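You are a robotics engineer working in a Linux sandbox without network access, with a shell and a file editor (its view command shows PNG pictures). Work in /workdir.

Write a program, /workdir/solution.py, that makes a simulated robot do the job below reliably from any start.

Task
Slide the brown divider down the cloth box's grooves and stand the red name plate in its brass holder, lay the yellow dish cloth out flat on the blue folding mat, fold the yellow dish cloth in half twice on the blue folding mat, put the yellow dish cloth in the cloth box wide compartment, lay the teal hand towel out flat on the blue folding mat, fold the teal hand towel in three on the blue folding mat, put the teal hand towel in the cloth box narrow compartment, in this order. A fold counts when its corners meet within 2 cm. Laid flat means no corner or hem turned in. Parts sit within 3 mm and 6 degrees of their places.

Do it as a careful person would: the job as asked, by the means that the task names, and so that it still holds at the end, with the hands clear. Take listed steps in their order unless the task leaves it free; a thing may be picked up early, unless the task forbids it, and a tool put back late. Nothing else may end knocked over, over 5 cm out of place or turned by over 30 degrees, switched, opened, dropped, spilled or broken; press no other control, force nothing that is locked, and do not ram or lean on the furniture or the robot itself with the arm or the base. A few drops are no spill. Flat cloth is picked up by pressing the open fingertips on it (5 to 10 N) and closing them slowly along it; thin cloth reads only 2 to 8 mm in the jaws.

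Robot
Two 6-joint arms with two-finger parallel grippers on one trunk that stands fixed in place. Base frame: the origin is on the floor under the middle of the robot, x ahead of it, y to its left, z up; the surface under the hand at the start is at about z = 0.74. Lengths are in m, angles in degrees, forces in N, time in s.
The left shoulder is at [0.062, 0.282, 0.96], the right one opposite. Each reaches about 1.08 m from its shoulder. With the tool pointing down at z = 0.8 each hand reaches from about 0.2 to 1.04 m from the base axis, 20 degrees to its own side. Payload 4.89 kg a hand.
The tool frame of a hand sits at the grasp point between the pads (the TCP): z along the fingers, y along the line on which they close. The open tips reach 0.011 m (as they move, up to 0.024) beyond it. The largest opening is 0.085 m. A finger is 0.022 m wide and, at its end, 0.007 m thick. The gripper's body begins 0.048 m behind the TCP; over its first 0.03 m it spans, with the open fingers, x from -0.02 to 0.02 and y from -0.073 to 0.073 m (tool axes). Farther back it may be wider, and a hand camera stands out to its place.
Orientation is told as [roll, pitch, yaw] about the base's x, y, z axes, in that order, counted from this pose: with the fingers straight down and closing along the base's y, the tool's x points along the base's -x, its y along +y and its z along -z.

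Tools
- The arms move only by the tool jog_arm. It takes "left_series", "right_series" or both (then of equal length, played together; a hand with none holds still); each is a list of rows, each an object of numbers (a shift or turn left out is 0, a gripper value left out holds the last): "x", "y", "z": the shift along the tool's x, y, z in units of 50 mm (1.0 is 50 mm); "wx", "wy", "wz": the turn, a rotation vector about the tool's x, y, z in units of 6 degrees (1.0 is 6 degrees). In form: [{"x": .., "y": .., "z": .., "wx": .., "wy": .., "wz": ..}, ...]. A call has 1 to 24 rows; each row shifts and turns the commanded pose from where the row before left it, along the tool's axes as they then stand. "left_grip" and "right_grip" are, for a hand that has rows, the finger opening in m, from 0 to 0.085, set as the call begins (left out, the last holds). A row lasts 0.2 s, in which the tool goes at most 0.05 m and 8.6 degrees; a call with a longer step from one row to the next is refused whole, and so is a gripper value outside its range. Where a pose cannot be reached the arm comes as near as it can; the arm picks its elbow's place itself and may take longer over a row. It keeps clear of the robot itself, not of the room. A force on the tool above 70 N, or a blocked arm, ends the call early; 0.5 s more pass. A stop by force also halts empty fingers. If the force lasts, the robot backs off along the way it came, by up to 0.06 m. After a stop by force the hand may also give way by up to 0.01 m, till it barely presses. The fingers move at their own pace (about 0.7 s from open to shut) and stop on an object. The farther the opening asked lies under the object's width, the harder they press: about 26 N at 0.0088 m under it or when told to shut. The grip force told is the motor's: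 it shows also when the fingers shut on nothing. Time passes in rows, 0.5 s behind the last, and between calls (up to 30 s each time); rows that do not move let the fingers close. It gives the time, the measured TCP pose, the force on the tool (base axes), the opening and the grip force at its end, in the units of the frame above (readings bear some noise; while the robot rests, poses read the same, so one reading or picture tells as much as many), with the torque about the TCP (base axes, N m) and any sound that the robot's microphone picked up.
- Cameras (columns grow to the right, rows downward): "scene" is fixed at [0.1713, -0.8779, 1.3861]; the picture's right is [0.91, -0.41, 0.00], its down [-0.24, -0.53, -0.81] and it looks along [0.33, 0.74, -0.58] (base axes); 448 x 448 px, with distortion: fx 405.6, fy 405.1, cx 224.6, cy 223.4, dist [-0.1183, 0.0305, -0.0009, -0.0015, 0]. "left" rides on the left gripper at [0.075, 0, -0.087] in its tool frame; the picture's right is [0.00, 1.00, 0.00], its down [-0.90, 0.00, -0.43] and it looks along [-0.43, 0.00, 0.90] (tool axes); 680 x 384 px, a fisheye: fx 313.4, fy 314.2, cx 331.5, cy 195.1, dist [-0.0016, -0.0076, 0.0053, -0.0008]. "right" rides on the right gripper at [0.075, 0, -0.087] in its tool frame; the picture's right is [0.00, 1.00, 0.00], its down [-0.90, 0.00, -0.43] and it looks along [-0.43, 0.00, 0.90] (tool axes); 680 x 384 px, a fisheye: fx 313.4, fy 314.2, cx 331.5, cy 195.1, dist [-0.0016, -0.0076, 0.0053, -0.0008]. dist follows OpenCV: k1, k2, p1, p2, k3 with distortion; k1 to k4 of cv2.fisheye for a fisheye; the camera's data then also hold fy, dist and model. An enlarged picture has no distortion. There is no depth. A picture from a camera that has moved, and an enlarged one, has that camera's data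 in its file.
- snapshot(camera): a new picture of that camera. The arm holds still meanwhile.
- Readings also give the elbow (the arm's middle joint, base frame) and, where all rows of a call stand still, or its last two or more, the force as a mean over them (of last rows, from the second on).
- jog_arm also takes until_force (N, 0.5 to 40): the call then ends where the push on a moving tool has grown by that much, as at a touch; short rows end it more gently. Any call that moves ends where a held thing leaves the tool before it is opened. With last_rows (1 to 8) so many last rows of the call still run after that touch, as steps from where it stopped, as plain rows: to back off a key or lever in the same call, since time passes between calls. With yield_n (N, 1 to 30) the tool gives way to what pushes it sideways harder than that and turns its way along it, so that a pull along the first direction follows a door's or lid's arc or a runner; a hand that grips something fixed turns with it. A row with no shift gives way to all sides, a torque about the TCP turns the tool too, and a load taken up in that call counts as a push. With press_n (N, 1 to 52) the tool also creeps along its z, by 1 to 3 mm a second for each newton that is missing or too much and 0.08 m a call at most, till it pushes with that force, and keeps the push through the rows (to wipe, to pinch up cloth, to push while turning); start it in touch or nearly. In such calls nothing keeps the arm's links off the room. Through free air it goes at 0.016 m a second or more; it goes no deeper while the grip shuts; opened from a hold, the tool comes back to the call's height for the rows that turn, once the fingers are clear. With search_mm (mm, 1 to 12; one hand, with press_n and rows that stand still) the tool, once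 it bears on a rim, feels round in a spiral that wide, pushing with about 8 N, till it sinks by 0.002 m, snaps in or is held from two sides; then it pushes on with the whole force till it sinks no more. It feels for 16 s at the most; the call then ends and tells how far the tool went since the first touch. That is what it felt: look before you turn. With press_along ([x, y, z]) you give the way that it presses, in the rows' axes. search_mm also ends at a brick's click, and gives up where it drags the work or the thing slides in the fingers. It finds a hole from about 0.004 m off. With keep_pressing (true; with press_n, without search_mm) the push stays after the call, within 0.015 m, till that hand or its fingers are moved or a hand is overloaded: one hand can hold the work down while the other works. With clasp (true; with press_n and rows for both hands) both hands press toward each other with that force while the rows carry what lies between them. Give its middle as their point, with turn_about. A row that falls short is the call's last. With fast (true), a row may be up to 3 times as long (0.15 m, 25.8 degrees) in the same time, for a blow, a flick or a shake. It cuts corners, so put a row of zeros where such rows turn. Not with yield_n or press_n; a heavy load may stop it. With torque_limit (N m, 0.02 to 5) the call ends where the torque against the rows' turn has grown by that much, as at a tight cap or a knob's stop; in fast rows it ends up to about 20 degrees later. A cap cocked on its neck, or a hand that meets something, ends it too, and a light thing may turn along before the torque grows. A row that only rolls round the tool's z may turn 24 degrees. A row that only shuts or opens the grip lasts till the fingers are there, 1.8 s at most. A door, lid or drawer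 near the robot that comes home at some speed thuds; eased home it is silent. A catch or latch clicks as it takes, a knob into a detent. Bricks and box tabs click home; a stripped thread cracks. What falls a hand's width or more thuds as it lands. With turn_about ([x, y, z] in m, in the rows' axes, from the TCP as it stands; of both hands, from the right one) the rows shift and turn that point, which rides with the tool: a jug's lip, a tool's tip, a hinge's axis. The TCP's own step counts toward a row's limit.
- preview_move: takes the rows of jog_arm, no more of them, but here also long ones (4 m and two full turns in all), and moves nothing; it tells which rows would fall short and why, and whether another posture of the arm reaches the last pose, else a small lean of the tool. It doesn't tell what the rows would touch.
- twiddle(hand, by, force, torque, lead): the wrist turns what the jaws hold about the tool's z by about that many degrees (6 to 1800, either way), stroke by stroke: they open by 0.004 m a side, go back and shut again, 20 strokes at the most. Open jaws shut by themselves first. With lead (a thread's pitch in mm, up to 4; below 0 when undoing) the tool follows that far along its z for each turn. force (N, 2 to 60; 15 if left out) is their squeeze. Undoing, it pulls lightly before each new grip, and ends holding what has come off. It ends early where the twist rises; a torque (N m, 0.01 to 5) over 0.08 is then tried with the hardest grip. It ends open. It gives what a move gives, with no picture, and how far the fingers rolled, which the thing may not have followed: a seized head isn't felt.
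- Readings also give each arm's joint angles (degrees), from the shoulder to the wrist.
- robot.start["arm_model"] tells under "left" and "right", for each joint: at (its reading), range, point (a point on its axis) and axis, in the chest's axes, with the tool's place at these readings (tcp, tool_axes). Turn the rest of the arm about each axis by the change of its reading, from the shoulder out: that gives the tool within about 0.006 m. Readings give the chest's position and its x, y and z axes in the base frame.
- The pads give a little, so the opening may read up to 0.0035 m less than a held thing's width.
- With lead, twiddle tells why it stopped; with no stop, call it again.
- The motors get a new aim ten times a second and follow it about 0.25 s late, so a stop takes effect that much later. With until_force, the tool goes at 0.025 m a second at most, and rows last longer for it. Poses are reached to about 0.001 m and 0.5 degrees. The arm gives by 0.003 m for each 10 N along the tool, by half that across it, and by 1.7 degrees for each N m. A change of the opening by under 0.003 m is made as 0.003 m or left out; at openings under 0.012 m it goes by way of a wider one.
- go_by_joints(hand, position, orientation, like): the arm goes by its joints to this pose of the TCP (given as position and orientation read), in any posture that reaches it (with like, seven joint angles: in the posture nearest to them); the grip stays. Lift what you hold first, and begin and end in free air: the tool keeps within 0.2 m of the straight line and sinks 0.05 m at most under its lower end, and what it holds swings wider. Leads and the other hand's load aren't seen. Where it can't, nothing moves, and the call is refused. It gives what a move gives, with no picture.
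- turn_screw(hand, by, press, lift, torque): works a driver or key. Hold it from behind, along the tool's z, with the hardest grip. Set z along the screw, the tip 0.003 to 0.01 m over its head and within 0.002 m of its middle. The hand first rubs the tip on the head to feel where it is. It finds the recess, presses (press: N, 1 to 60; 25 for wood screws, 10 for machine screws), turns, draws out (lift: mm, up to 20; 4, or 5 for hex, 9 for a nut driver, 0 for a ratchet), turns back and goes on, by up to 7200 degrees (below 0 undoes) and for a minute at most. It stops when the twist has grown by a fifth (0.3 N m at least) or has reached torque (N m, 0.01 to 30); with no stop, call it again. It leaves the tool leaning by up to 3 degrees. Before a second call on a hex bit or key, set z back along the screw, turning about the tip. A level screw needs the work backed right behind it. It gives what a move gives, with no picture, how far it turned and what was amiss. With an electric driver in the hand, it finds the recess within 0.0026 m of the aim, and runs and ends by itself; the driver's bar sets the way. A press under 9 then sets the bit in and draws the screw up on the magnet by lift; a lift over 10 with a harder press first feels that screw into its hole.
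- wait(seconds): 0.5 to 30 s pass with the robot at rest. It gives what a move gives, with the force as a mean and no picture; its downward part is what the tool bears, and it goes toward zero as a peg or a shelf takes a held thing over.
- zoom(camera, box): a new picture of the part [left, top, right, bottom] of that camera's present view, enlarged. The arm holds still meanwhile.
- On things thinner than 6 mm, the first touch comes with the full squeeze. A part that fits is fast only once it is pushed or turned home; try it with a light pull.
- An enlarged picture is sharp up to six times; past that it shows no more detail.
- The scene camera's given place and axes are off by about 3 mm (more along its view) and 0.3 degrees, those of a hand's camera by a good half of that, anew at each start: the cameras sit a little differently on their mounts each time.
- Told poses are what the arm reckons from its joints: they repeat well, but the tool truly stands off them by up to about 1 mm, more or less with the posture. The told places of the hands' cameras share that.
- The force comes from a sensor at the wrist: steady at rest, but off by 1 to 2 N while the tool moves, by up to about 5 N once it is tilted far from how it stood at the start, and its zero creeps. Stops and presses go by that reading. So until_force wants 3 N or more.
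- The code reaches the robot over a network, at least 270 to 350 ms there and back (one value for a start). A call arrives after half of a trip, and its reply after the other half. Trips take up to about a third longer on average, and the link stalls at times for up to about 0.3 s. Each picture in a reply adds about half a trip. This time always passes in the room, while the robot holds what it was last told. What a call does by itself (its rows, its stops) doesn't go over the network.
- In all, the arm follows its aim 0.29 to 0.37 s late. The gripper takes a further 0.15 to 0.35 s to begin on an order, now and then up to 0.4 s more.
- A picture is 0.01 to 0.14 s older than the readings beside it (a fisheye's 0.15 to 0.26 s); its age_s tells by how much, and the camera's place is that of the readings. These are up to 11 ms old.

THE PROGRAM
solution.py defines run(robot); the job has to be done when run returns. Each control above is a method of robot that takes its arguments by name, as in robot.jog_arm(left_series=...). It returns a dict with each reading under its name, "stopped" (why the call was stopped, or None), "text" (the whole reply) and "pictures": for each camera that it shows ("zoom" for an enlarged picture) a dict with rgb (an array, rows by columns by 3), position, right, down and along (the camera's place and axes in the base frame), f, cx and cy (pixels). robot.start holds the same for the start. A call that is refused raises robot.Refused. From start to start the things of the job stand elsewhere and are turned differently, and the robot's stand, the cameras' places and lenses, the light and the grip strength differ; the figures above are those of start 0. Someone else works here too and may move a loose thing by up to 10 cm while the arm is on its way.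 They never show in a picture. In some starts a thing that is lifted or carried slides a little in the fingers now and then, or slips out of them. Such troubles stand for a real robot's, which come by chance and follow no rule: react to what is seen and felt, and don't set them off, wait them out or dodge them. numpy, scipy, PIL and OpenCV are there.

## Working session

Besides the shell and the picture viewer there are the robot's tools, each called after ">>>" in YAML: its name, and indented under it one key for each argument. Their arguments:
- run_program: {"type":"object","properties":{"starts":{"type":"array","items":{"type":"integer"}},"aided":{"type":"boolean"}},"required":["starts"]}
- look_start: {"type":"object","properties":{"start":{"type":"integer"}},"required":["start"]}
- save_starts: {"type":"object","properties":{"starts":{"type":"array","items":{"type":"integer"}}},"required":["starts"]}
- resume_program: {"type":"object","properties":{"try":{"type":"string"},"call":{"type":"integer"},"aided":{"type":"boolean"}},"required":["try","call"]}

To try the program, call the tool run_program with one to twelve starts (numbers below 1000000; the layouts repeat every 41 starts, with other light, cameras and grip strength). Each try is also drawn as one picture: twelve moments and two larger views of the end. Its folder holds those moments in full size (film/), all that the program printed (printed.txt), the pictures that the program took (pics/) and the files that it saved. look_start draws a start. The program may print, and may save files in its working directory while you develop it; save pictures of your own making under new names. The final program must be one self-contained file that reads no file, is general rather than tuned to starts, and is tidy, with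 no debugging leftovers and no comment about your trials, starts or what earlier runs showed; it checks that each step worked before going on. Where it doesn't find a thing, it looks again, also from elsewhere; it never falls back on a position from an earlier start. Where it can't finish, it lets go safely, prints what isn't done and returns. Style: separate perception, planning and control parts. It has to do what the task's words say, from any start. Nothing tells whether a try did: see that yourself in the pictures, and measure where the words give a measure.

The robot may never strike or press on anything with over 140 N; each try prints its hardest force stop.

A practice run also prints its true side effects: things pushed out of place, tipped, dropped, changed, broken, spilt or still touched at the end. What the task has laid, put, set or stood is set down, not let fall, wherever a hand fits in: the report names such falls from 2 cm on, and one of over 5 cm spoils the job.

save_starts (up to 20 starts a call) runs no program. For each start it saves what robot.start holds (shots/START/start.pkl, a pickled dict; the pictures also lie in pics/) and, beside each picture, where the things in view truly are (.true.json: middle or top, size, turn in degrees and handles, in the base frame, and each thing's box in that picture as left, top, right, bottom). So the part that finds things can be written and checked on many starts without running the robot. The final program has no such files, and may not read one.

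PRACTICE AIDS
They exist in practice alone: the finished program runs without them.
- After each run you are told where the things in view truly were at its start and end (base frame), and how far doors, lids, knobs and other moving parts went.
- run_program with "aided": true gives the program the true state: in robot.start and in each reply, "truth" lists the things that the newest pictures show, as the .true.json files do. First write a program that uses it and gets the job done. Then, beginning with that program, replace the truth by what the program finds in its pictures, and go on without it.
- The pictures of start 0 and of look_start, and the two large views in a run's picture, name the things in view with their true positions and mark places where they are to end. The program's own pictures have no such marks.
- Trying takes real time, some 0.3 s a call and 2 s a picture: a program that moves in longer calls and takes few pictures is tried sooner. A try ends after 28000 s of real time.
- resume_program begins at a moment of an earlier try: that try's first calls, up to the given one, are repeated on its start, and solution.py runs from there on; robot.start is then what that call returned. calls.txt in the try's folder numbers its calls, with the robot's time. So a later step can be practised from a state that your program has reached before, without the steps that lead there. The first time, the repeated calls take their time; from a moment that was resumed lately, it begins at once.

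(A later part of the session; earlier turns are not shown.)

```bash
cd /workdir; cat src/26_plan_cloth.py
```

```text
# =============================================================================
# Planning: cloth
# =============================================================================

LAYER = 0.0013                        # thickness of one layer of cloth
PINCH_OPENING, GATHERED, RELEASE_OPENING = 0.048, 0.013, 0.024
CORNER_BITE, CREASE_BITE = 0.035, 0.022
LEAST_PINCH_GAP = 0.10
MOST_DRAPE_TURN = 80.0                # as far as both wrists turn with their cameras facing outward


@dataclass
class Pinch:
    """The fingertips gather a ridge of cloth at `point` as they shut along `across`.

    From an edge, the inner finger stays where it is and the outer one sweeps all layers up against it.
    """
    point: np.ndarray
    across: np.ndarray
    opening: float = PINCH_OPENING
    layers: int = 1
    from_edge: bool = False

    @classmethod
    def at_edge(cls, edge, inward, bite=CORNER_BITE, layers=1):
        return cls(edge + (bite - 0.005) * inward, inward, bite + 0.008, layers, from_edge=True)

    @property
    def yaw(self):
        return bearing(self.across) + 90.0

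    @property
    def poses(self):
        """The hand with open fingers and with shut ones."""
        shut = replace(self.held(self.point, self.layers * LAYER), opening=GATHERED)
        if not self.from_edge:
            return [replace(shut, opening=self.opening), shut]
        lean = -np.degrees(0.0007 * self.layers / self.opening) * self.across      # so that the outer fingertip reaches the mat
        opened = replace(shut.shifted((0.005 - self.opening / 2) * self.across), opening=self.opening, lean=lean)
        return [opened, replace(shut, lean=lean - 2.2 * self.across)]

    def touches(self, outline):
        """Whether an open finger would come down on what lies within the outline."""
        middle = self.poses[0].tip[:2]
        return outside(outline, [middle + way * (self.opening + FINGERTIP) / 2 * self.across for way in (1, -1)]).min() < 0.015

    def held(self, xy, height, turn=0.0, lean=(0.0, 0.0)):
        return Pose(at_height(xy, MAT_Z + height), self.yaw + turn, np.array(lean))


def vertex_pinch(vertex, toward):
    """A pinch at a vertex, across the leg that points most nearly toward a place."""
    if not 68.0 < vertex.angle < 125.0:
        return Pinch.at_edge(vertex.point, vertex.inward)
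    way = int(np.argmax([leg @ (toward - vertex.point) for leg in vertex.legs]))
    inset = FINGER_HALF_WIDTH + 0.005 + 0.01 * ramp(vertex.angle, 88.0, 68.0)
    return Pinch.at_edge(vertex.point + inset * vertex.legs[way], left_of(vertex.legs[way]) * (1, -1)[way])


def opening_pairs(cloth, shape):
    """Pairs of pinches by which the lifted cloth should fall more open, as (merit, pinches)."""
    options = []
    count = len(shape.outline)
    for vertex, way in product(shape.vertices, (1, -1)):
        steps = shape.edge_end(vertex, way)
        end = (vertex.index + way * steps) % count
        rim = shape.rim.take(vertex.index + way * np.arange(min(steps, 80)), mode="wrap")
        hem = vertex.cornerness * (0.4 + 0.6 * ramp(np.median(rim), 0.014, 0.006))
        length = distance(vertex.point, shape.outline[end])
        if length > cloth.side + 0.015:
            continue
        mates = [v for v in shape.vertices if abs(wrap(v.index - end, period=count)) < 8]
        if mates:
            merit = hem * (1.0 + 2.0 * ramp(length, 0.1, cloth.side) + mates[0].cornerness)
            mate = vertex_pinch(mates[0], vertex.point)
        else:
            end = (end - way * 20) % count
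            merit = hem * (1.0 + 2.0 * ramp(length - 0.02, 0.1, cloth.side))
            mate = Pinch.at_edge(shape.outline[end], shape.inward[end])
        options.append((merit, [vertex_pinch(vertex, shape.outline[end]), mate]))
    for first, second in combinations(shape.vertices, 2):
        length = distance(first.point, second.point)
        merit = sum(0.4 * v.cornerness + 0.15 * ramp(v.blunt, 0.005, 0.002) for v in (first, second))
        merit += 0.4 * ramp(length, 0.1, 0.3)
        if length < cloth.side + 0.015:
            merit += 1.2 * first.cornerness * second.cornerness
        options.append((merit, [vertex_pinch(first, second.point), vertex_pinch(second, first.point)]))
    return options


def hem_pairs(cloth, shape):
    """Pairs of pinches at the ends of each side of a cloth that lies mostly open, as (merit, pinches)."""
    corners = [min(shape.vertices, key=lambda v: distance(v.point, corner) - 0.03 * v.cornerness + 4 * v.blunt)
               for corner in shape.bounds.corners()]
    options = []
    for first, second in zip(corners, corners[1:] + corners[:1]):
        merit = 3.0 * ramp(distance(first.point, second.point), 0.7 * cloth.side, 0.97 * cloth.side)
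        merit += first.cornerness + second.cornerness + 0.3 * abs(unit(first.point - second.point)[1])
        options.append((merit, [vertex_pinch(first, second.point), vertex_pinch(second, first.point)]))
    return options


def triangle_pairs(cloth, shape):
    """For a cloth folded along a diagonal: an end of the fold, and the upper of the two corners opposite it."""
    first, second = max(combinations(shape.vertices, 2), key=lambda pair: distance(pair[0].point, pair[1].point))
    if distance(first.point, second.point) < 1.1 * cloth.side:
        return []
    options = []
    for apex, end in product(shape.vertices, (first, second)):
        if min(distance(apex.point, first.point), distance(apex.point, second.point)) > 0.6 * cloth.side:
            upper = Pinch(apex.point + (PINCH_OPENING / 2 + 0.016) * apex.inward, apex.inward, layers=2)
            options.append((4.5 * apex.cornerness, [upper, vertex_pinch(end, apex.point)]))
    return options


def lifting_options(cloth, shape, one_handed, keep_off):
    """Sets of one or two pinches to lift a cloth by and lay it down more open, the most promising first."""
    if shape.area > 0.66 * cloth.side ** 2:
        pairs = hem_pairs(cloth, shape)
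    else:
        pairs = opening_pairs(cloth, shape) + triangle_pairs(cloth, shape)
    options = [(merit, pinches) for merit, pinches in pairs
               if distance(pinches[0].point, pinches[1].point) >= LEAST_PINCH_GAP and not one_handed]
    options += [(0.5 * vertex.cornerness + 0.1 * ramp(vertex.blunt, 0.005, 0.002), [Pinch.at_edge(vertex.point, vertex.inward)])
                for vertex in shape.vertices]
    return [pinches for _, pinches in sorted(options, key=lambda option: -option[0])
            if keep_off is None or not any(pinch.touches(keep_off) for pinch in pinches)]


def dragging_track(cloth, pinch, site):
    """Let the cloth hang from one pinch, then draw it across the site with its hollow side up."""
    turn = wrap(site.yaw - 90.0 - bearing(pinch.across), period=180.0)
    way = direction(bearing(pinch.across) + turn)
    places = [(-0.19, 1.27 * cloth.side), (-0.19, 1.1 * cloth.side), (0.08, 0.03), (0.11, 0.01)]
    return (pinch.poses + [pinch.held(pinch.point, 0.18)]
            + [pinch.held(site.world([-0.03, 0.0]) + along * way, height, turn) for along, height in places]), way


def hanging_tracks(cloth, pinches, site):
    """Lift the cloth by two pinches till it hangs over the site, the hands side by side."""
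    line = pinches[0].point - pinches[1].point
    middle = pinches[1].point + line / 2
    turn = wrap(site.yaw + 90.0 - bearing(line), period=180.0)
    height = cloth.side + 0.02
    tracks = []
    for pinch, sign in zip(pinches, (1, -1)):
        twist = turn + wrap(bearing(line) - pinch.yaw, period=180.0)
        track = pinch.poses
        for share, z in ((0.0, 0.08), (0.25, 0.2), (0.5, height), (0.75, height), (1.0, height)):
            xy = middle + share * (site.world([-0.03, 0.0]) - middle)
            xy = xy + sign * np.linalg.norm(line) / 2 * direction(bearing(line) + share * turn)
            track.append(pinch.held(xy, z, share * twist))
        tracks.append(track)
    return tracks


def laying_path(cloth, pinches, hanging, site):
    """From hanging taut between the hands, draw the cloth down onto the site, the way that turns it over."""
    line = pinches[0].point - pinches[1].point
    way = np.copysign(1.0, -line[1] * left_of(line) @ sum(pinch.across for pinch in pinches))
    gap = distance(hanging["left"].tip, hanging["right"].tip) - 0.003
    middle = max(0.0, gap / 2 - 0.135)
    end = cloth.side / 2 - CORNER_BITE
    profile = [(end - cloth.side - 0.015, cloth.side), (end - cloth.side - 0.005, cloth.side - 0.05), (end - 0.03, 0.024), (end, 0.01)]
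    return [{hand: within_reach(hand, replace(pose, tip=at_height(site.world([way * x, middle + SIDE[hand] * gap / 2]),
                                                                  MAT_Z + z)), spare=0.008)
             for hand, pose in hanging.items()} for x, z in profile], way * site.axes[0]


def scoop_track(pose, hem, way, flap, rise):
    """A fingertip takes the hem of a flap that lies turned back on the cloth, and lifts it over its crease."""
    profile = [(0.0, 0.004), (0.5, 0.004 + 0.9 * rise), (1.1, 0.004 + rise), (1.7, 0.003)]
    return [replace(pose, tip=at_height(hem + share * flap * way, MAT_Z + height)) for share, height in profile]


def turned_in_flaps(cloth, shape):
    """Where a nearly flat cloth falls short of its square, as (how far, place on its outline, way out), corners first."""
    square = shape.sheet.full_square(cloth.side)
    border = np.concatenate([np.linspace(start, end, 6)[:-1] for start, end in zip(square, np.roll(square, -1, axis=0))])
    flaps = []
    for count, point in enumerate(border):
        index = np.linalg.norm(shape.outline - point, axis=1).argmin()
        crease, corner = shape.outline[index], count % 5 == 0
        length, way = distance(point, crease), unit(point - crease)
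        if length < 0.006 or way @ shape.inward[index] > 0.0:
            continue
        if corner:
            crease = crease + left_of(way) * np.clip(left_of(way) @ (square.mean(axis=0) - crease) / 14, -0.01, 0.01)
        flaps.append((length + corner, (length, crease, way)))
    return [flap for _, flap in sorted(flaps, key=lambda flap: -flap[0])]


def smoothing_track(length, crease, way):
    """A stroke that turns a flap out."""
    length = max(length, 0.016)
    hem = crease - (length + FINGERTIP) * way
    start = Pose(at_height(hem - 0.008 * way, MAT_Z + 0.004), bearing(way) + 90.0)
    return [start] + scoop_track(start, hem, way, length + 0.005, 0.55 * length - 0.003)


def ridge_pinches(sheet, side, share, layers=1, insets=(0.028, 0.028)):
    """Pinches at both ends of the line that runs along a side, that share of the way to the opposite one."""
    near, far = np.array(sheet.ends(side)), np.array(sheet.ends(side + 2))[::-1]
    start, end = near + share * (far - near)
    along = unit(end - start)
    return [Pinch(point, left_of(along), layers=layers) for point in (start + insets[0] * along, end - insets[1] * along)]


def draping_tracks(pinches, length, centre, way, last_lean):
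    """Lift a cloth by its middle line so that the halves hang together, and draw them that way down onto the centre."""
    middle = (pinches[0].point + pinches[1].point) / 2
    turn = np.clip(wrap(bearing(way) - bearing(pinches[0].across)), -MOST_DRAPE_TURN, MOST_DRAPE_TURN)
    way = turned(pinches[0].across, turn)
    hang, end = length - PINCH_OPENING / 2, (length - PINCH_OPENING) / 2
    start = centre + (end - hang - 0.09) * way
    landing = [(end - hang - 0.07, hang + 0.002, 0.0), (end - hang - 0.02, hang - 0.02, 5.0),
               (end - 0.025, 0.024, 15.0 + last_lean / 3), (end, 0.01, last_lean)]
    places = [(middle + share * (start - middle), length + 0.015, share * turn, 0.0) for share in np.linspace(0.0, 1.0, 7)]
    places += [(centre + x * way, z, turn, lean) for x, z, lean in landing]
    return [pinch.poses + [pinch.held(xy + turned(pinch.point - middle, angle), z, angle, lean * way)
                           for xy, z, angle, lean in places] for pinch in pinches]


def halving(sheet, centre, way):
    """Fold a flat cloth in half, its crease facing that way."""
    side = sheet.side_facing(-way)
    return draping_tracks(ridge_pinches(sheet, side, 0.5), sheet.depth(side) / 2, centre, way, 30.0)


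def quartering(sheet, side, centre, way):
    """Fold a cloth whose crease faces that way in half again, so that the new crease does and that side ends on top.

    Fingertips gather only the layer they touch. So at the open edge the hand first
    pushes the upper hem back, then leans outward to bear on the lower one.
    """
    order = 1 if left_of(sheet.inward(side)) @ way < 0.0 else -1
    pinches = ridge_pinches(sheet, side, 0.5, 2, (0.015, 0.013)[::order])[::order]
    at_hems, at_crease = draping_tracks(pinches, sheet.depth(side) / 2, centre, way, 0.0)
    outward = [unit((first.tip - second.tip)[:2]) for first, second in zip(at_hems, at_crease)]
    leaned = [[replace(pose, lean=pose.lean + lean * out) for pose, out in zip(track, outward)]
              for track, lean in ((at_hems, 15.0), (at_crease, -12.0))]
    return [[at_hems[0].shifted(0.012 * outward[0]), at_hems[0]] + leaned[0], 2 * leaned[1][:1] + leaned[1]]


def arc_track(pinch, goal, rise, last_lean=0.0):
    """Pinch, then go to the goal in an arc."""
    travel = goal - pinch.point
    arc = [((1 - direction(angle)[0]) / 2, direction(angle)[1]) for angle in np.linspace(0.0, 180.0, 9)[1:]]
    return pinch.poses + [pinch.held(pinch.point + share * travel, rise * lift + 0.012 * share,
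                                     lean=last_lean * share * unit(travel)) for share, lift in arc]


def pleating(sheet, side):
    """Lift the line a third in from a side and lay it on the opposite hem, which folds the cloth in three."""
    pinches, hems = ridge_pinches(sheet, side, 0.345), ridge_pinches(sheet, side, 1.0)
    return [arc_track(pinch, hem.point - (0.008 + pinch.opening / 2) * pinch.across, 0.04, 15.0)
            for pinch, hem in zip(pinches, hems)], pinches[0].across


def crease_pinch(sheet, side, offset, layers):
    """A pinch of the crease along a side of a folded cloth, `offset` from its middle."""
    middle, inward = np.mean(sheet.ends(side), axis=0), sheet.inward(side)
    along = -left_of(inward)
    aside = np.abs((sheet.outline - middle) @ along - offset)
    beside = sheet.outline[aside < aside.min() + FINGER_HALF_WIDTH]
    return Pinch.at_edge(middle + offset * along + np.min((beside - middle) @ inward) * inward, inward, CREASE_BITE, layers)


def drawing_in(sheet, side, space):
    """Take a folded cloth by the crease that faces the box, and draw it in over the wall."""
    pinch = crease_pinch(sheet, side, 0.0, 4)
    turn = wrap(space.yaw + 90.0 - bearing(pinch.across))
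    wall = space.size[1] / 2
    places = ((wall + 0.03, 0.06), (wall - 0.03, 0.06), (-0.055, 0.035), (-0.085, 0.02), (-0.082, 0.016))
    return [pinch.poses + [pinch.held(pinch.point, 0.035)] + [pinch.held(space.world([0.0, y]), z, turn) for y, z in places]]


def lifting_in(sheet, side, space):
    """Take a folded strip by the crease along a long side, lift it over the wall and lay it down."""
    offsets = (-0.07, 0.07)
    pinches = [crease_pinch(sheet, side, offset, 3) for offset in offsets]
    turn = wrap(space.yaw - bearing(pinches[0].across), period=180.0)
    way = -direction(bearing(pinches[0].across) + turn)
    end = sheet.depth(side) / 2 - CREASE_BITE
    places = ((end - 0.03, 0.125), (end - 0.03, 0.078), (end + 0.004, 0.036), (end + 0.004, 0.024))
    return [pinch.poses + [pinch.held(pinch.point + 0.02 * pinch.across, 0.125)]
            + [pinch.held(space.centre + offset * left_of(way) + x * way, z, turn) for x, z in places]
            for pinch, offset in zip(pinches, offsets)]


def unfolding_pinches(shape, loose_way):
    """Pinches of the top layer of a folded cloth, near its corners; first the one that lies farthest that way."""
    pinches = []
    for corner in sorted(shape.sheet.corners, key=lambda corner: -corner @ loose_way):
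        inward = unit(shape.centre - corner)
        pinches.append(Pinch(corner + 0.06 * inward, inward, layers=4 + round((shape.z - MAT_Z) / LAYER)))
    return pinches


def clearing_tracks(shape, site, goal, keep_off):
    """Tracks that each take the edge of a cloth away from the site, to the goal; the most urgent first."""
    depth = site.overhang(shape.outline)
    pinches = [Pinch.at_edge(shape.outline[k], shape.inward[k]) for k in np.argsort(depth)[::25]]
    return [arc_track(pinch, goal, 0.15) for pinch in pinches if not pinch.touches(keep_off)]
```

```bash
cd /workdir; cat src/32_cloth_hands.py; cat dev/full.py dev/rec.py
```

```text
PINCH_FORCE, CREEP_FORCE = 7.0, 5.0
ONE_PLY, FOUR_PLIES = 0.0008, 0.0028      # the least that these read in the jaws


class ClothHands:
    """Pinching, carrying and releasing cloth."""

    def __init__(self, rig):
        self.rig = rig

    def holding(self, hands, least=ONE_PLY):
        return all(least < self.rig.opening(hand) < 0.02 for hand in hands)

    def bear_down(self, hands, force):
        for rows in (5, 3, 3, 3):
            self.rig.hold(hands, rows=rows, press_n=force)
            if all(self.rig.force(hand)[2] > 0.6 * force for hand in hands):
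                return

    def creep(self, poses, force, **options):
        """Go to the poses without ceasing to press on the cloth."""
        rig = self.rig
        rig.move({hand: pose.at(rig.pose(hand).tip[2]) for hand, pose in poses.items()}, speed=0.02, press_n=force, **options)

    def gather(self, start, end, steps, force):
        """Work the pressing fingers from one pose and opening to the other."""
        for share in np.linspace(0.0, 1.0, steps + 1)[1:]:
            self.creep({hand: pose.toward(end[hand], share) for hand, pose in start.items()}, force,
                       grip={hand: pose.opening + share * (end[hand].opening - pose.opening) for hand, pose in start.items()})

    def shut(self, hands):
        if self.rig.hold(hands, grip=0.0):
            self.rig.shift(hands, z=0.002, grip=0.0)

    def pinch(self, path, least=ONE_PLY, dig=False):
        """Press the open fingers on the cloth, creep along the path and shut them on its last leg.

        Tells whether each hand holds at least that much; if not, the cloth is spread out again.
        With `dig`, a hand that stays empty beside a full one tries once more, farther in.
        """
        rig = self.rig
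        opened, shut = path[-2:]
        if not rig.travel({hand: pose.shifted(z=0.005) for hand, pose in path[0].items()},
                          grip={hand: pose.opening for hand, pose in opened.items()}):
            return False
        from_edge = any(distance(opened[hand].tip, shut[hand].tip) > 0.005 for hand in opened)
        force = CREEP_FORCE if from_edge else PINCH_FORCE
        if len(path) > 2:
            self.bear_down(opened, CREEP_FORCE)
            for poses in path[1:-1]:
                self.creep(poses, CREEP_FORCE)
        self.bear_down(opened, force)
        self.gather(opened, shut, 4 if from_edge else 3, force)
        self.shut(opened)
        empty = [hand for hand in opened if not self.holding([hand])]
        if dig and len(empty) == 1 and len(opened) == 2:
            self.dig(empty[0], opened[empty[0]], shut[empty[0]])
        if self.holding(opened, least):
            return True
        self.gather(shut, opened, 2, CREEP_FORCE)
        return False

    def dig(self, hand, opened, shut):
        rig = self.rig
        deeper = unit((shut.tip - opened.tip)[:2])
        rig.move({hand: replace(shut.shifted(0.006 * deeper, 0.008), lean=shut.lean - (shut.lean @ deeper) * deeper)})
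        rig.hold([hand], grip=PINCH_OPENING)
        self.bear_down([hand], PINCH_FORCE)
        rig.hold([hand], grip=GATHERED, press_n=PINCH_FORCE)
        self.shut([hand])

    def carry(self, path, speed=0.2):
        """Follow the path; tells whether the cloth is still held at its end."""
        stopped = self.rig.move(*path, speed=speed)
        return not stopped and self.holding(path[0])

    def stretch(self, widest):
        """Draw the hands apart till the cloth between them is taut."""
        poses = {hand: self.rig.pose(hand) for hand in HANDS}
        line = (poses["left"].tip - poses["right"].tip)[:2]
        shift = unit(line) * max(widest - np.linalg.norm(line), 0.0) / 2
        self.rig.move({hand: pose.shifted(SIDE[hand] * shift) for hand, pose in poses.items()},
                      speed=0.025, until_force=3.0)
        return self.holding(HANDS)

    def release(self, hands, opening=0.035):
        self.rig.hold(hands, grip=opening)

    def push_over(self, hands, way):
        """Let go of a ridge and lay it flat."""
        self.release(hands, RELEASE_OPENING)
        self.rig.shift(hands, 0.032 * way, 0.006, speed=0.08)

    def turn_out(self, hands, way):
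        """Let go of a hem that was laid down curled back, and turn it out."""
        rig = self.rig
        self.release(hands, {hand: rig.opening(hand) + 0.022 for hand in hands})
        tracks = [scoop_track(pose, pose.tip[:2] + 0.011 * way, way, 0.02, 0.01) for pose in map(rig.pose, hands)]
        rig.move(*(dict(zip(hands, poses)) for poses in zip(*tracks)), speed=0.04)

    def iron(self, starts, *path):
        """Push over what stands in the way of the shut fingertips."""
        if self.rig.travel(starts, clear=TABLE_Z + 0.06, grip=0.0):
            self.rig.move(*path, speed=0.04)

    def put_down(self, mat):
        """Lay whatever a hand still holds down on the mat."""
        rig = self.rig
        hands = [hand for hand in HANDS if self.holding([hand])]
        if not hands:
            return
        middle = np.mean([rig.pose(hand).tip[:2] for hand in hands], axis=0)
        shift = mat.world(np.clip(mat.local(middle), -0.06, 0.06)) - middle
        rig.travel({hand: within_reach(hand, replace(rig.pose(hand).shifted(shift).at(MAT_Z + 0.02), lean=np.zeros(2)))
                    for hand in hands})
        self.release(hands)

ClothJob.finish=_fin2
run=guarded(run)
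# records every cloth look (with truth when aided) and the pinches that follow it
REC={'n':0,'last':None}
def _dump():
    r=REC['last'];pickle.dump(r,open('look_%02d.pkl'%r['n'],'wb'))
_mc=measure_cloth
def measure_cloth(cloth,pictures,region,z,box):
    sh=_mc(cloth,pictures,region,z,box)
    rig=REC['rig']
    pics=[{**p.data,'position':p.position,'right':p.axes[0],'down':p.axes[1],'along':p.axes[2],'rgb':cv2.imencode('.jpg',np.asarray(p.data['rgb']),[1,98,cv2.IMWRITE_JPEG_SAMPLING_FACTOR,cv2.IMWRITE_JPEG_SAMPLING_FACTOR_444])[1].tobytes()} for p in pictures]
    cast=-np.log(pictures[0].rgb[0,0]/(np.asarray(pictures[0].data['rgb'])[0,0]+2.0))[[0,2]]
    REC['last']=dict(n=REC['n'],pics=pics,cast=cast,frame=region,cloth=cloth.name,truth=truth(rig,cloth.name),call=NCALL[0],z=z,pinches=[],note='',box=(box.centre,box.yaw))
    REC['n']+=1;_dump()
    if sh is not None:
        s=sh.sheet
        print('LOOK',REC['n']-1,cloth.name[0],'call',NCALL[0],'area %.3f'%(sh.area/cloth.side**2),'len',(s.lengths*1000).round(),'cd',(s.corner_dents*1000).round(),'sd',(s.side_dents*1000).round(),tc(rig,cloth.name))
    return sh
def note(t):
    REC['last']['note']+=t+' ';print('NOTE',t);_dump()
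_h=ClothJob.handle
def _h2(self,tracks,*a,**k):
    for t in tracks:
        p=[q for q in t if q.opening>0][-1];REC['last']['pinches'].append((p.tip[:2],direction(p.yaw)))
    _dump();r=_h(self,tracks,*a,**k)
    if not r: note('!FAIL' if self.assign(tracks) else '!NOPATH')
    return r
ClothJob.handle=_h2
_p=ClothHands.shut
def _p2(self,hands):
    _p(self,hands);note('/'.join('%s%.1f'%(h[0],1000*self.rig.opening(h)) for h in sorted(hands)))
ClothHands.shut=_p2
def _noted(f,t):
    def g(*a,**k):
        note(t);return f(*a,**k)
    return g
halving=_noted(halving,'F1');quartering=_noted(quartering,'F2');pleating=_noted(pleating,'F3');smoothing_track=_noted(smoothing_track,'s')
clearing_tracks=_noted(clearing_tracks,'CLEAR')
ClothJob.stow=_noted(ClothJob.stow,'STOW');ClothJob.unfold=_noted(ClothJob.unfold,'UNFOLD')
_ri=Rig.__init__
def _ri2(self,robot):
    _ri(self,robot);REC['rig']=self
Rig.__init__=_ri2
```

```bash
cd /workdir; cat src/16_cloth.py src/40_bench.py; cat dev/full.py | head -30
```

```text
# =============================================================================
# Perception: cloth
# =============================================================================

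@dataclass(frozen=True)
class Cloth:
    name: str
    side: float
    sure_colour: object
    edge_colour: object
    colour_on_wood: object


DISH_CLOTH = Cloth("yellow dish cloth", 0.284, is_yellow, is_yellowish, is_deep_yellow)
HAND_TOWEL = Cloth("teal hand towel", 0.245, is_teal, is_tealish, is_tealish)


def cloth_mask(cloth, raster, image, box):
    """Where the cloth is in a top view; or None."""
    colours = chroma(image)
    possible = cloth.colour_on_wood(*colours) | (box.overhang(raster.xy) > 0.02)
    sure = cv2.morphologyEx(np.uint8(possible & cloth.sure_colour(*colours)), cv2.MORPH_CLOSE, raster.disc(0.003))
    core = raster.blob(sure, 0.008, 0.002)
    if core is None:
        return None
    near = cv2.dilate(np.uint8(core), raster.disc(0.014)) > 0
    return raster.blob(core | (near & possible & cloth.edge_colour(*colours)), 0.0015, 0.002)


def weave(image, mask):
    """The cloth's fine pattern at even contrast, zero off the cloth."""
    inside = np.float32(cv2.erode(np.uint8(mask), np.ones((5, 5), np.uint8)))

    def smooth(values, sigma):
        return cv2.GaussianBlur(values * inside, (0, 0), sigma) / (cv2.GaussianBlur(inside, (0, 0), sigma) + 1e-4)

    shade = np.log(image.sum(axis=2) + 10.0)
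    detail = smooth(shade, 0.9) - smooth(shade, 3.0)
    return inside * detail / np.sqrt(smooth(detail ** 2, 3.0) + 1e-7)


def height_map(raster, pictures, images, masks, z):
    """The cloth's height over the plane z at each cell of the first view, by a plane sweep."""
    weaves = [weave(image, mask) for image, mask in zip(images, masks)]
    heights = np.arange(-0.006, 0.062, 0.001)
    eye = pictures[0].position
    agreement = []
    for height in heights:
        total, squares = weaves[0].copy(), weaves[0] ** 2
        for picture, pattern in zip(pictures[1:], weaves[1:]):
            other = picture.position
            shrink, grow = 1 - height / (eye[2] - z), 1 / (1 - height / (other[2] - z))
            corner = other[:2] + (eye[:2] + (raster.origin - eye[:2]) * shrink - other[:2]) * grow
            row, column = (corner - raster.origin) / raster.step
            warp = np.array([[shrink * grow, 0, column], [0, shrink * grow, row]])
            moved = cv2.warpAffine(pattern, warp, raster.shape[::-1], flags=cv2.INTER_CUBIC | cv2.WARP_INVERSE_MAP)
            total += moved
            squares += moved ** 2
        agreement.append(cv2.GaussianBlur(total ** 2 - squares, (0, 0), 0.003 / raster.step))
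    best = cv2.medianBlur(np.uint8(np.argmax(agreement, axis=0)), 7)
    return np.where(masks[0], heights[best], 0.0)


@dataclass
class Vertex:
    """A point where the cloth's outline turns outward."""
    index: int                # along the outline
    point: np.ndarray
    legs: tuple               # the outline's directions from it, ahead and back
    angle: float
    blunt: float              # how far the tip is rounded off
    height: float             # of the cloth just behind it

    @property
    def inward(self):
        return unit(self.legs[0] + self.legs[1])

    @property
    def cornerness(self):
        """How much this looks like one of the cloth's own corners, lying free."""
        square = ramp(abs(self.angle - 90.0), 22.0, 8.0) * ramp(self.blunt, 0.004, 0.002)
        return square * (0.35 + 0.65 * ramp(self.height, 0.016, 0.007))


class ClothShape:
    """A cloth as it lies: outline, heights and the vertices of the outline."""

    def __init__(self, raster, mask, heights, eye, z):
        self.raster, self.mask, self.heights, self.z = raster, mask, heights, z
        self.seen = raster.outline(mask)
        ahead = np.roll(self.seen, -4, axis=0) - np.roll(self.seen, 4, axis=0)
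        self.inward = left_of(ahead.T).T / np.linalg.norm(ahead, axis=1, keepdims=True).clip(1e-9)
        rim = raster.read(heights, self.seen + 0.005 * self.inward)
        self.rim = ndimage.median_filter(rim, 11, mode="wrap")
        parallax = 1 - ndimage.gaussian_filter1d(self.rim.clip(0), 4, mode="wrap") / (eye[2] - z)
        self.outline = eye[:2] + (self.seen - eye[:2]) * parallax[:, None]
        self.area = cv2.contourArea(np.float32(self.outline))
        self.centre = raster.xy[mask].mean(axis=0)
        self.bounds, self.sheet = Rect.around(self.outline), Sheet(self.outline)
        self.turn = self._turning(10)
        peaks = (self.turn == ndimage.maximum_filter1d(self.turn, 25, mode="wrap")) & (self.turn > 28.0)
        self.vertices = [self._vertex(index) for index in np.flatnonzero(peaks)]

    def _turning(self, span):
        """Degrees by which the outline turns at each point, outward vertices positive."""
        before = self.seen - np.roll(self.seen, span, axis=0)
        after = np.roll(self.seen, -span, axis=0) - self.seen
        return np.degrees(np.arctan2(np.sum(left_of(before.T).T * after, axis=1), np.sum(before * after, axis=1)))

    def _vertex(self, index):
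        legs = []
        for way in (1, -1):
            points = self.seen.take(index + way * np.arange(4, 24), axis=0, mode="wrap")
            legs.append((points.mean(axis=0), unit(points[10:].mean(axis=0) - points[:10].mean(axis=0))))
        (_, ahead), (_, back) = legs
        apex = crossing(*legs)
        behind = self.mask & (np.linalg.norm(self.raster.xy - self.seen[index], axis=-1) < 0.03)
        return Vertex(index, self.outline[index], (ahead, back), abs(wrap(bearing(back) - bearing(ahead))),
                      float(np.linalg.norm(self.seen - apex, axis=1).min()),
                      float(np.percentile(self.heights[behind], 70)))

    def corner_height(self, corner):
        """How high the cloth's rim stands at a corner of its sheet."""
        reach = np.linalg.norm(self.outline - self.sheet.corners[corner % 4], axis=1)
        return np.percentile(self.rim[reach < reach.min() + 0.03], 80)

    def curled_side(self, axis):
        """Of the two sides that face along an axis, the one whose corners stand higher."""
        return max((self.sheet.side_facing(axis), self.sheet.side_facing(-axis)),
                   key=lambda side: self.corner_height(side) + self.corner_height(side + 1))

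    def edge_end(self, vertex, way):
        """Steps from a vertex to where the outline next kinks, in or out."""
        turn = self.turn.take(vertex.index + way * np.arange(len(self.seen) // 2), mode="wrap")
        kinks = np.flatnonzero((turn[15:] > 28.0) | (turn[15:] < -22.0)) + 15
        if not len(kinks):
            return len(turn)
        return int(kinks[0] + np.argmax(np.sign(turn[kinks[0]]) * turn[kinks[0]:kinks[0] + 14]))


class Sheet:
    """The four straight sides that best fit an outline. Side k runs from corner k to corner k + 1."""

    def __init__(self, outline):
        self.outline = outline
        bounds = Rect.around(outline)
        self.corners = bounds.corners()
        for _ in range(2):
            lines = [self._line(side, 0.4 * bounds.size.min()) for side in range(4)]
            self.corners = np.array([crossing(lines[k - 1], lines[k]) for k in range(4)])
        self.centre = self.corners.mean(axis=0)
        self.lengths = np.linalg.norm(np.roll(self.corners, -1, axis=0) - self.corners, axis=1)

    def ends(self, side):
        return self.corners[side % 4], self.corners[(side + 1) % 4]

    def inward(self, side):
        start, end = self.ends(side)
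        return left_of(unit(end - start))

    def depth(self, side):
        """How far it is from a side to the opposite one."""
        return (self.lengths[side % 4 - 1] + self.lengths[(side + 1) % 4]) / 2

    def side_facing(self, way):
        return min(range(4), key=lambda side: self.inward(side) @ way)

    def _line(self, side, band):
        start, end = self.ends(side)
        share = (self.outline - start) @ (end - start) / max(distance(start, end) ** 2, 1e-9)
        points = self.outline[(np.abs(share - 0.5) < 0.42) & ((self.outline - start) @ self.inward(side) < band)]
        if len(points) < 5:
            return start, end - start
        line = cv2.fitLine(np.float32(1000 * points), cv2.DIST_HUBER, 0, 0.01, 0.001).ravel()
        return line[2:] / 1000.0, line[:2]

    def full_square(self, side):
        """The corners of the square of that size which holds the outline and runs along most of it."""
        def misfit(square):
            outside = square.overhang(self.outline[::4])
            return np.mean(np.log1p((outside / 0.0015) ** 2) + outside.clip(0) / 0.001)

        squares = [Rect(self.corners[k] + side / 2 * np.sign((self.centre - self.corners[k]) @ axes.T) @ axes,
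                        np.array([side, side]), bearing(axes[0]))
                   for k in range(4) for axes in (np.array([self.inward(j), left_of(self.inward(j))]) for j in (k - 1, k))]
        best = min(squares, key=misfit)
        x, y, yaw = minimize(lambda p: misfit(Rect(best.centre + p[:2] / 200, best.size, best.yaw + p[2])), np.zeros(3),
                             method="Powell").x
        return Rect(best.centre + np.array([x, y]) / 200, best.size, best.yaw + yaw).corners()

    @property
    def corner_dents(self):
        return outside(self.outline, self.corners)

    @property
    def side_dents(self):
        return np.array([outside(self.outline, np.linspace(*self.ends(side), 31)[3:-3]).max() for side in range(4)])


def fold_misfit(cloth, shape, parts):
    """How far the outline is from that of the cloth folded into so many parts along and across."""
    sheet = shape.sheet
    long = int(np.argmax([sheet.depth(1), sheet.depth(0)]))
    wanted = np.roll(np.tile(cloth.side / np.array(parts), 2), long)
    return max(np.abs(sheet.lengths - wanted).max(), sheet.side_dents.max())


def measure_cloth(cloth, pictures, region, z, box):
    """The ClothShape in a region seen from several places; or None if the views do not agree on it."""
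    coarse = Raster(region, 0.002)
    found = cloth_mask(cloth, coarse, coarse.view(pictures[0], z), box)
    if found is None:
        return None
    raster = Raster(coarse.xy[found], 0.0007, margin=0.025)
    images = [raster.view(picture, z) for picture in pictures]
    masks = [cloth_mask(cloth, raster, image, box) for image in images]
    if any(mask is None or np.mean(mask[masks[0]]) < 0.8 for mask in masks):
        return None
    return ClothShape(raster, masks[0], height_map(raster, pictures, images, masks, z), pictures[0].position, z)


def spot_cloth(cloth, picture, mat, box):
    """The rough outline of a cloth anywhere on the table; or None."""
    raster = Raster(table_top(mat).corners(0.01), 0.002)
    mask = cloth_mask(cloth, raster, raster.view(picture, MAT_Z + 0.005), box)
    return None if mask is None else raster.outline(mask, 0.005)

# =============================================================================
# The job
# =============================================================================


class Bench:
    """What is known of the work place, and looking for things on it."""

    def __init__(self, rig):
        self.rig = rig
        self.mat = self.box = self.overview = None
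        self.fitted = []

    def search(self, name, likely, spot, height=0.52, back=0.02):
        """Look from one place after another till `spot` finds the thing in a hand's picture."""
        for hand, pose in lookouts(likely, self.rig.obstacles, height, back):
            self.rig.travel({hand: pose})
            self.overview = self.rig.snapshot(hand)
            found = spot(self.overview)
            if found is not None:
                return found
        raise StepFailed(f"the {name} is not to be seen")

    def survey(self):
        """Find the mat and tune both hand cameras by its colour and its edges."""
        rig = self.rig
        self.mat = self.search("blue folding mat", (0.5, 0.0), spot_mat, height=0.56)
        rig.parking = {hand: parking_pose(hand, self.mat) for hand in HANDS}
        rig.obstacles = room_obstacles(self.mat)
        pictures = {hand: [] for hand in HANDS}
        for poses in calibration_poses(self.mat):
            rig.travel(poses)
            for hand in HANDS:
                pictures[hand].append(rig.snapshot(hand))
        for hand in HANDS:
            rig.cast[hand] = colour_cast(pictures[hand][1], self.mat)
            balanced = [Picture(picture.data, rig.cast[hand]) for picture in pictures[hand]]
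            rig.mount[hand], self.mat = mounting_error(balanced, self.mat)

    def find_box(self):
        rig = self.rig

        def measure(picture):
            rough = spot_box(picture, self.mat)
            if rough is None:
                return None
            rig.travel({FITTING_HAND: overhead_viewpoint(FITTING_HAND, at_height(rough.centre, TABLE_Z), 0.5, rig.obstacles)})
            return measure_box(rig.close_up(FITTING_HAND, at_height(rough.corners(0.03), BOX_RIM_Z)), rough)

        beside_mat = self.mat.world([0.0, -(MAT_SIZE[1] + BOX_SIZE[1]) / 2])
        self.box = self.search("cloth box", beside_mat if self.box is None else self.box.centre, measure)
        rig.obstacles = room_obstacles(self.mat) + box_obstacles(self.box, self.fitted)
        return self.box

    def close_ups(self, hand, points, spread):
        """Enlarged pictures, from three sides, of what lies within the points."""
        pictures = []
        for view in stereo_viewpoints(hand, points[:, :2], points[:, 2].mean(), self.rig.obstacles, spread):
            self.rig.travel({hand: view})
            pictures.append(self.rig.close_up(hand, points))
        return pictures

    def find_part(self, part, likely):
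        """Where a part stands or lies."""
        def measure(picture):
            rough = spot_part(part, picture, self.mat)
            if rough is None:
                return None
            region = Rect.around(rough).corners(0.035)
            hand = FITTING_HAND if self.mat.local(rough)[:, 1].mean() < 0.12 else OTHER[FITTING_HAND]
            points = np.vstack([at_height(region, TABLE_Z), at_height(region, TABLE_Z + 0.06)])
            return measure_part(part, self.close_ups(hand, points, 0.45), part.seat(self.box))

        return set_upright(self.search(part.name, likely, measure, height=0.42, back=0.2))

    def find_cloth(self, cloth, likely):
        """How a cloth lies; measured anew if it reaches beyond the place where it was spotted."""
        def measure(picture):
            outline = spot_cloth(cloth, picture, self.mat, self.box)
            for _ in range(0 if outline is None else 3):
                region = Rect((outline.min(axis=0) + outline.max(axis=0)) / 2, np.ptp(outline, axis=0) + 0.04, 0.0)
                z = BOX_FLOOR_Z if self.box.overhang(region.centre) < 0.0 else MAT_Z
                pictures = self.close_ups(nearer_hand(region.centre), at_height(region.corners(), z + 0.005), 0.2)
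                shape = measure_cloth(cloth, pictures, region.corners(0.03), z, self.box)
                if shape is None or region.overhang(shape.seen).max() < -0.005:
                    return shape
                outline = shape.seen
            return None

        return self.search(cloth.name, likely, measure)
ClothJob.finish=_fin2
run=guarded(run)
```

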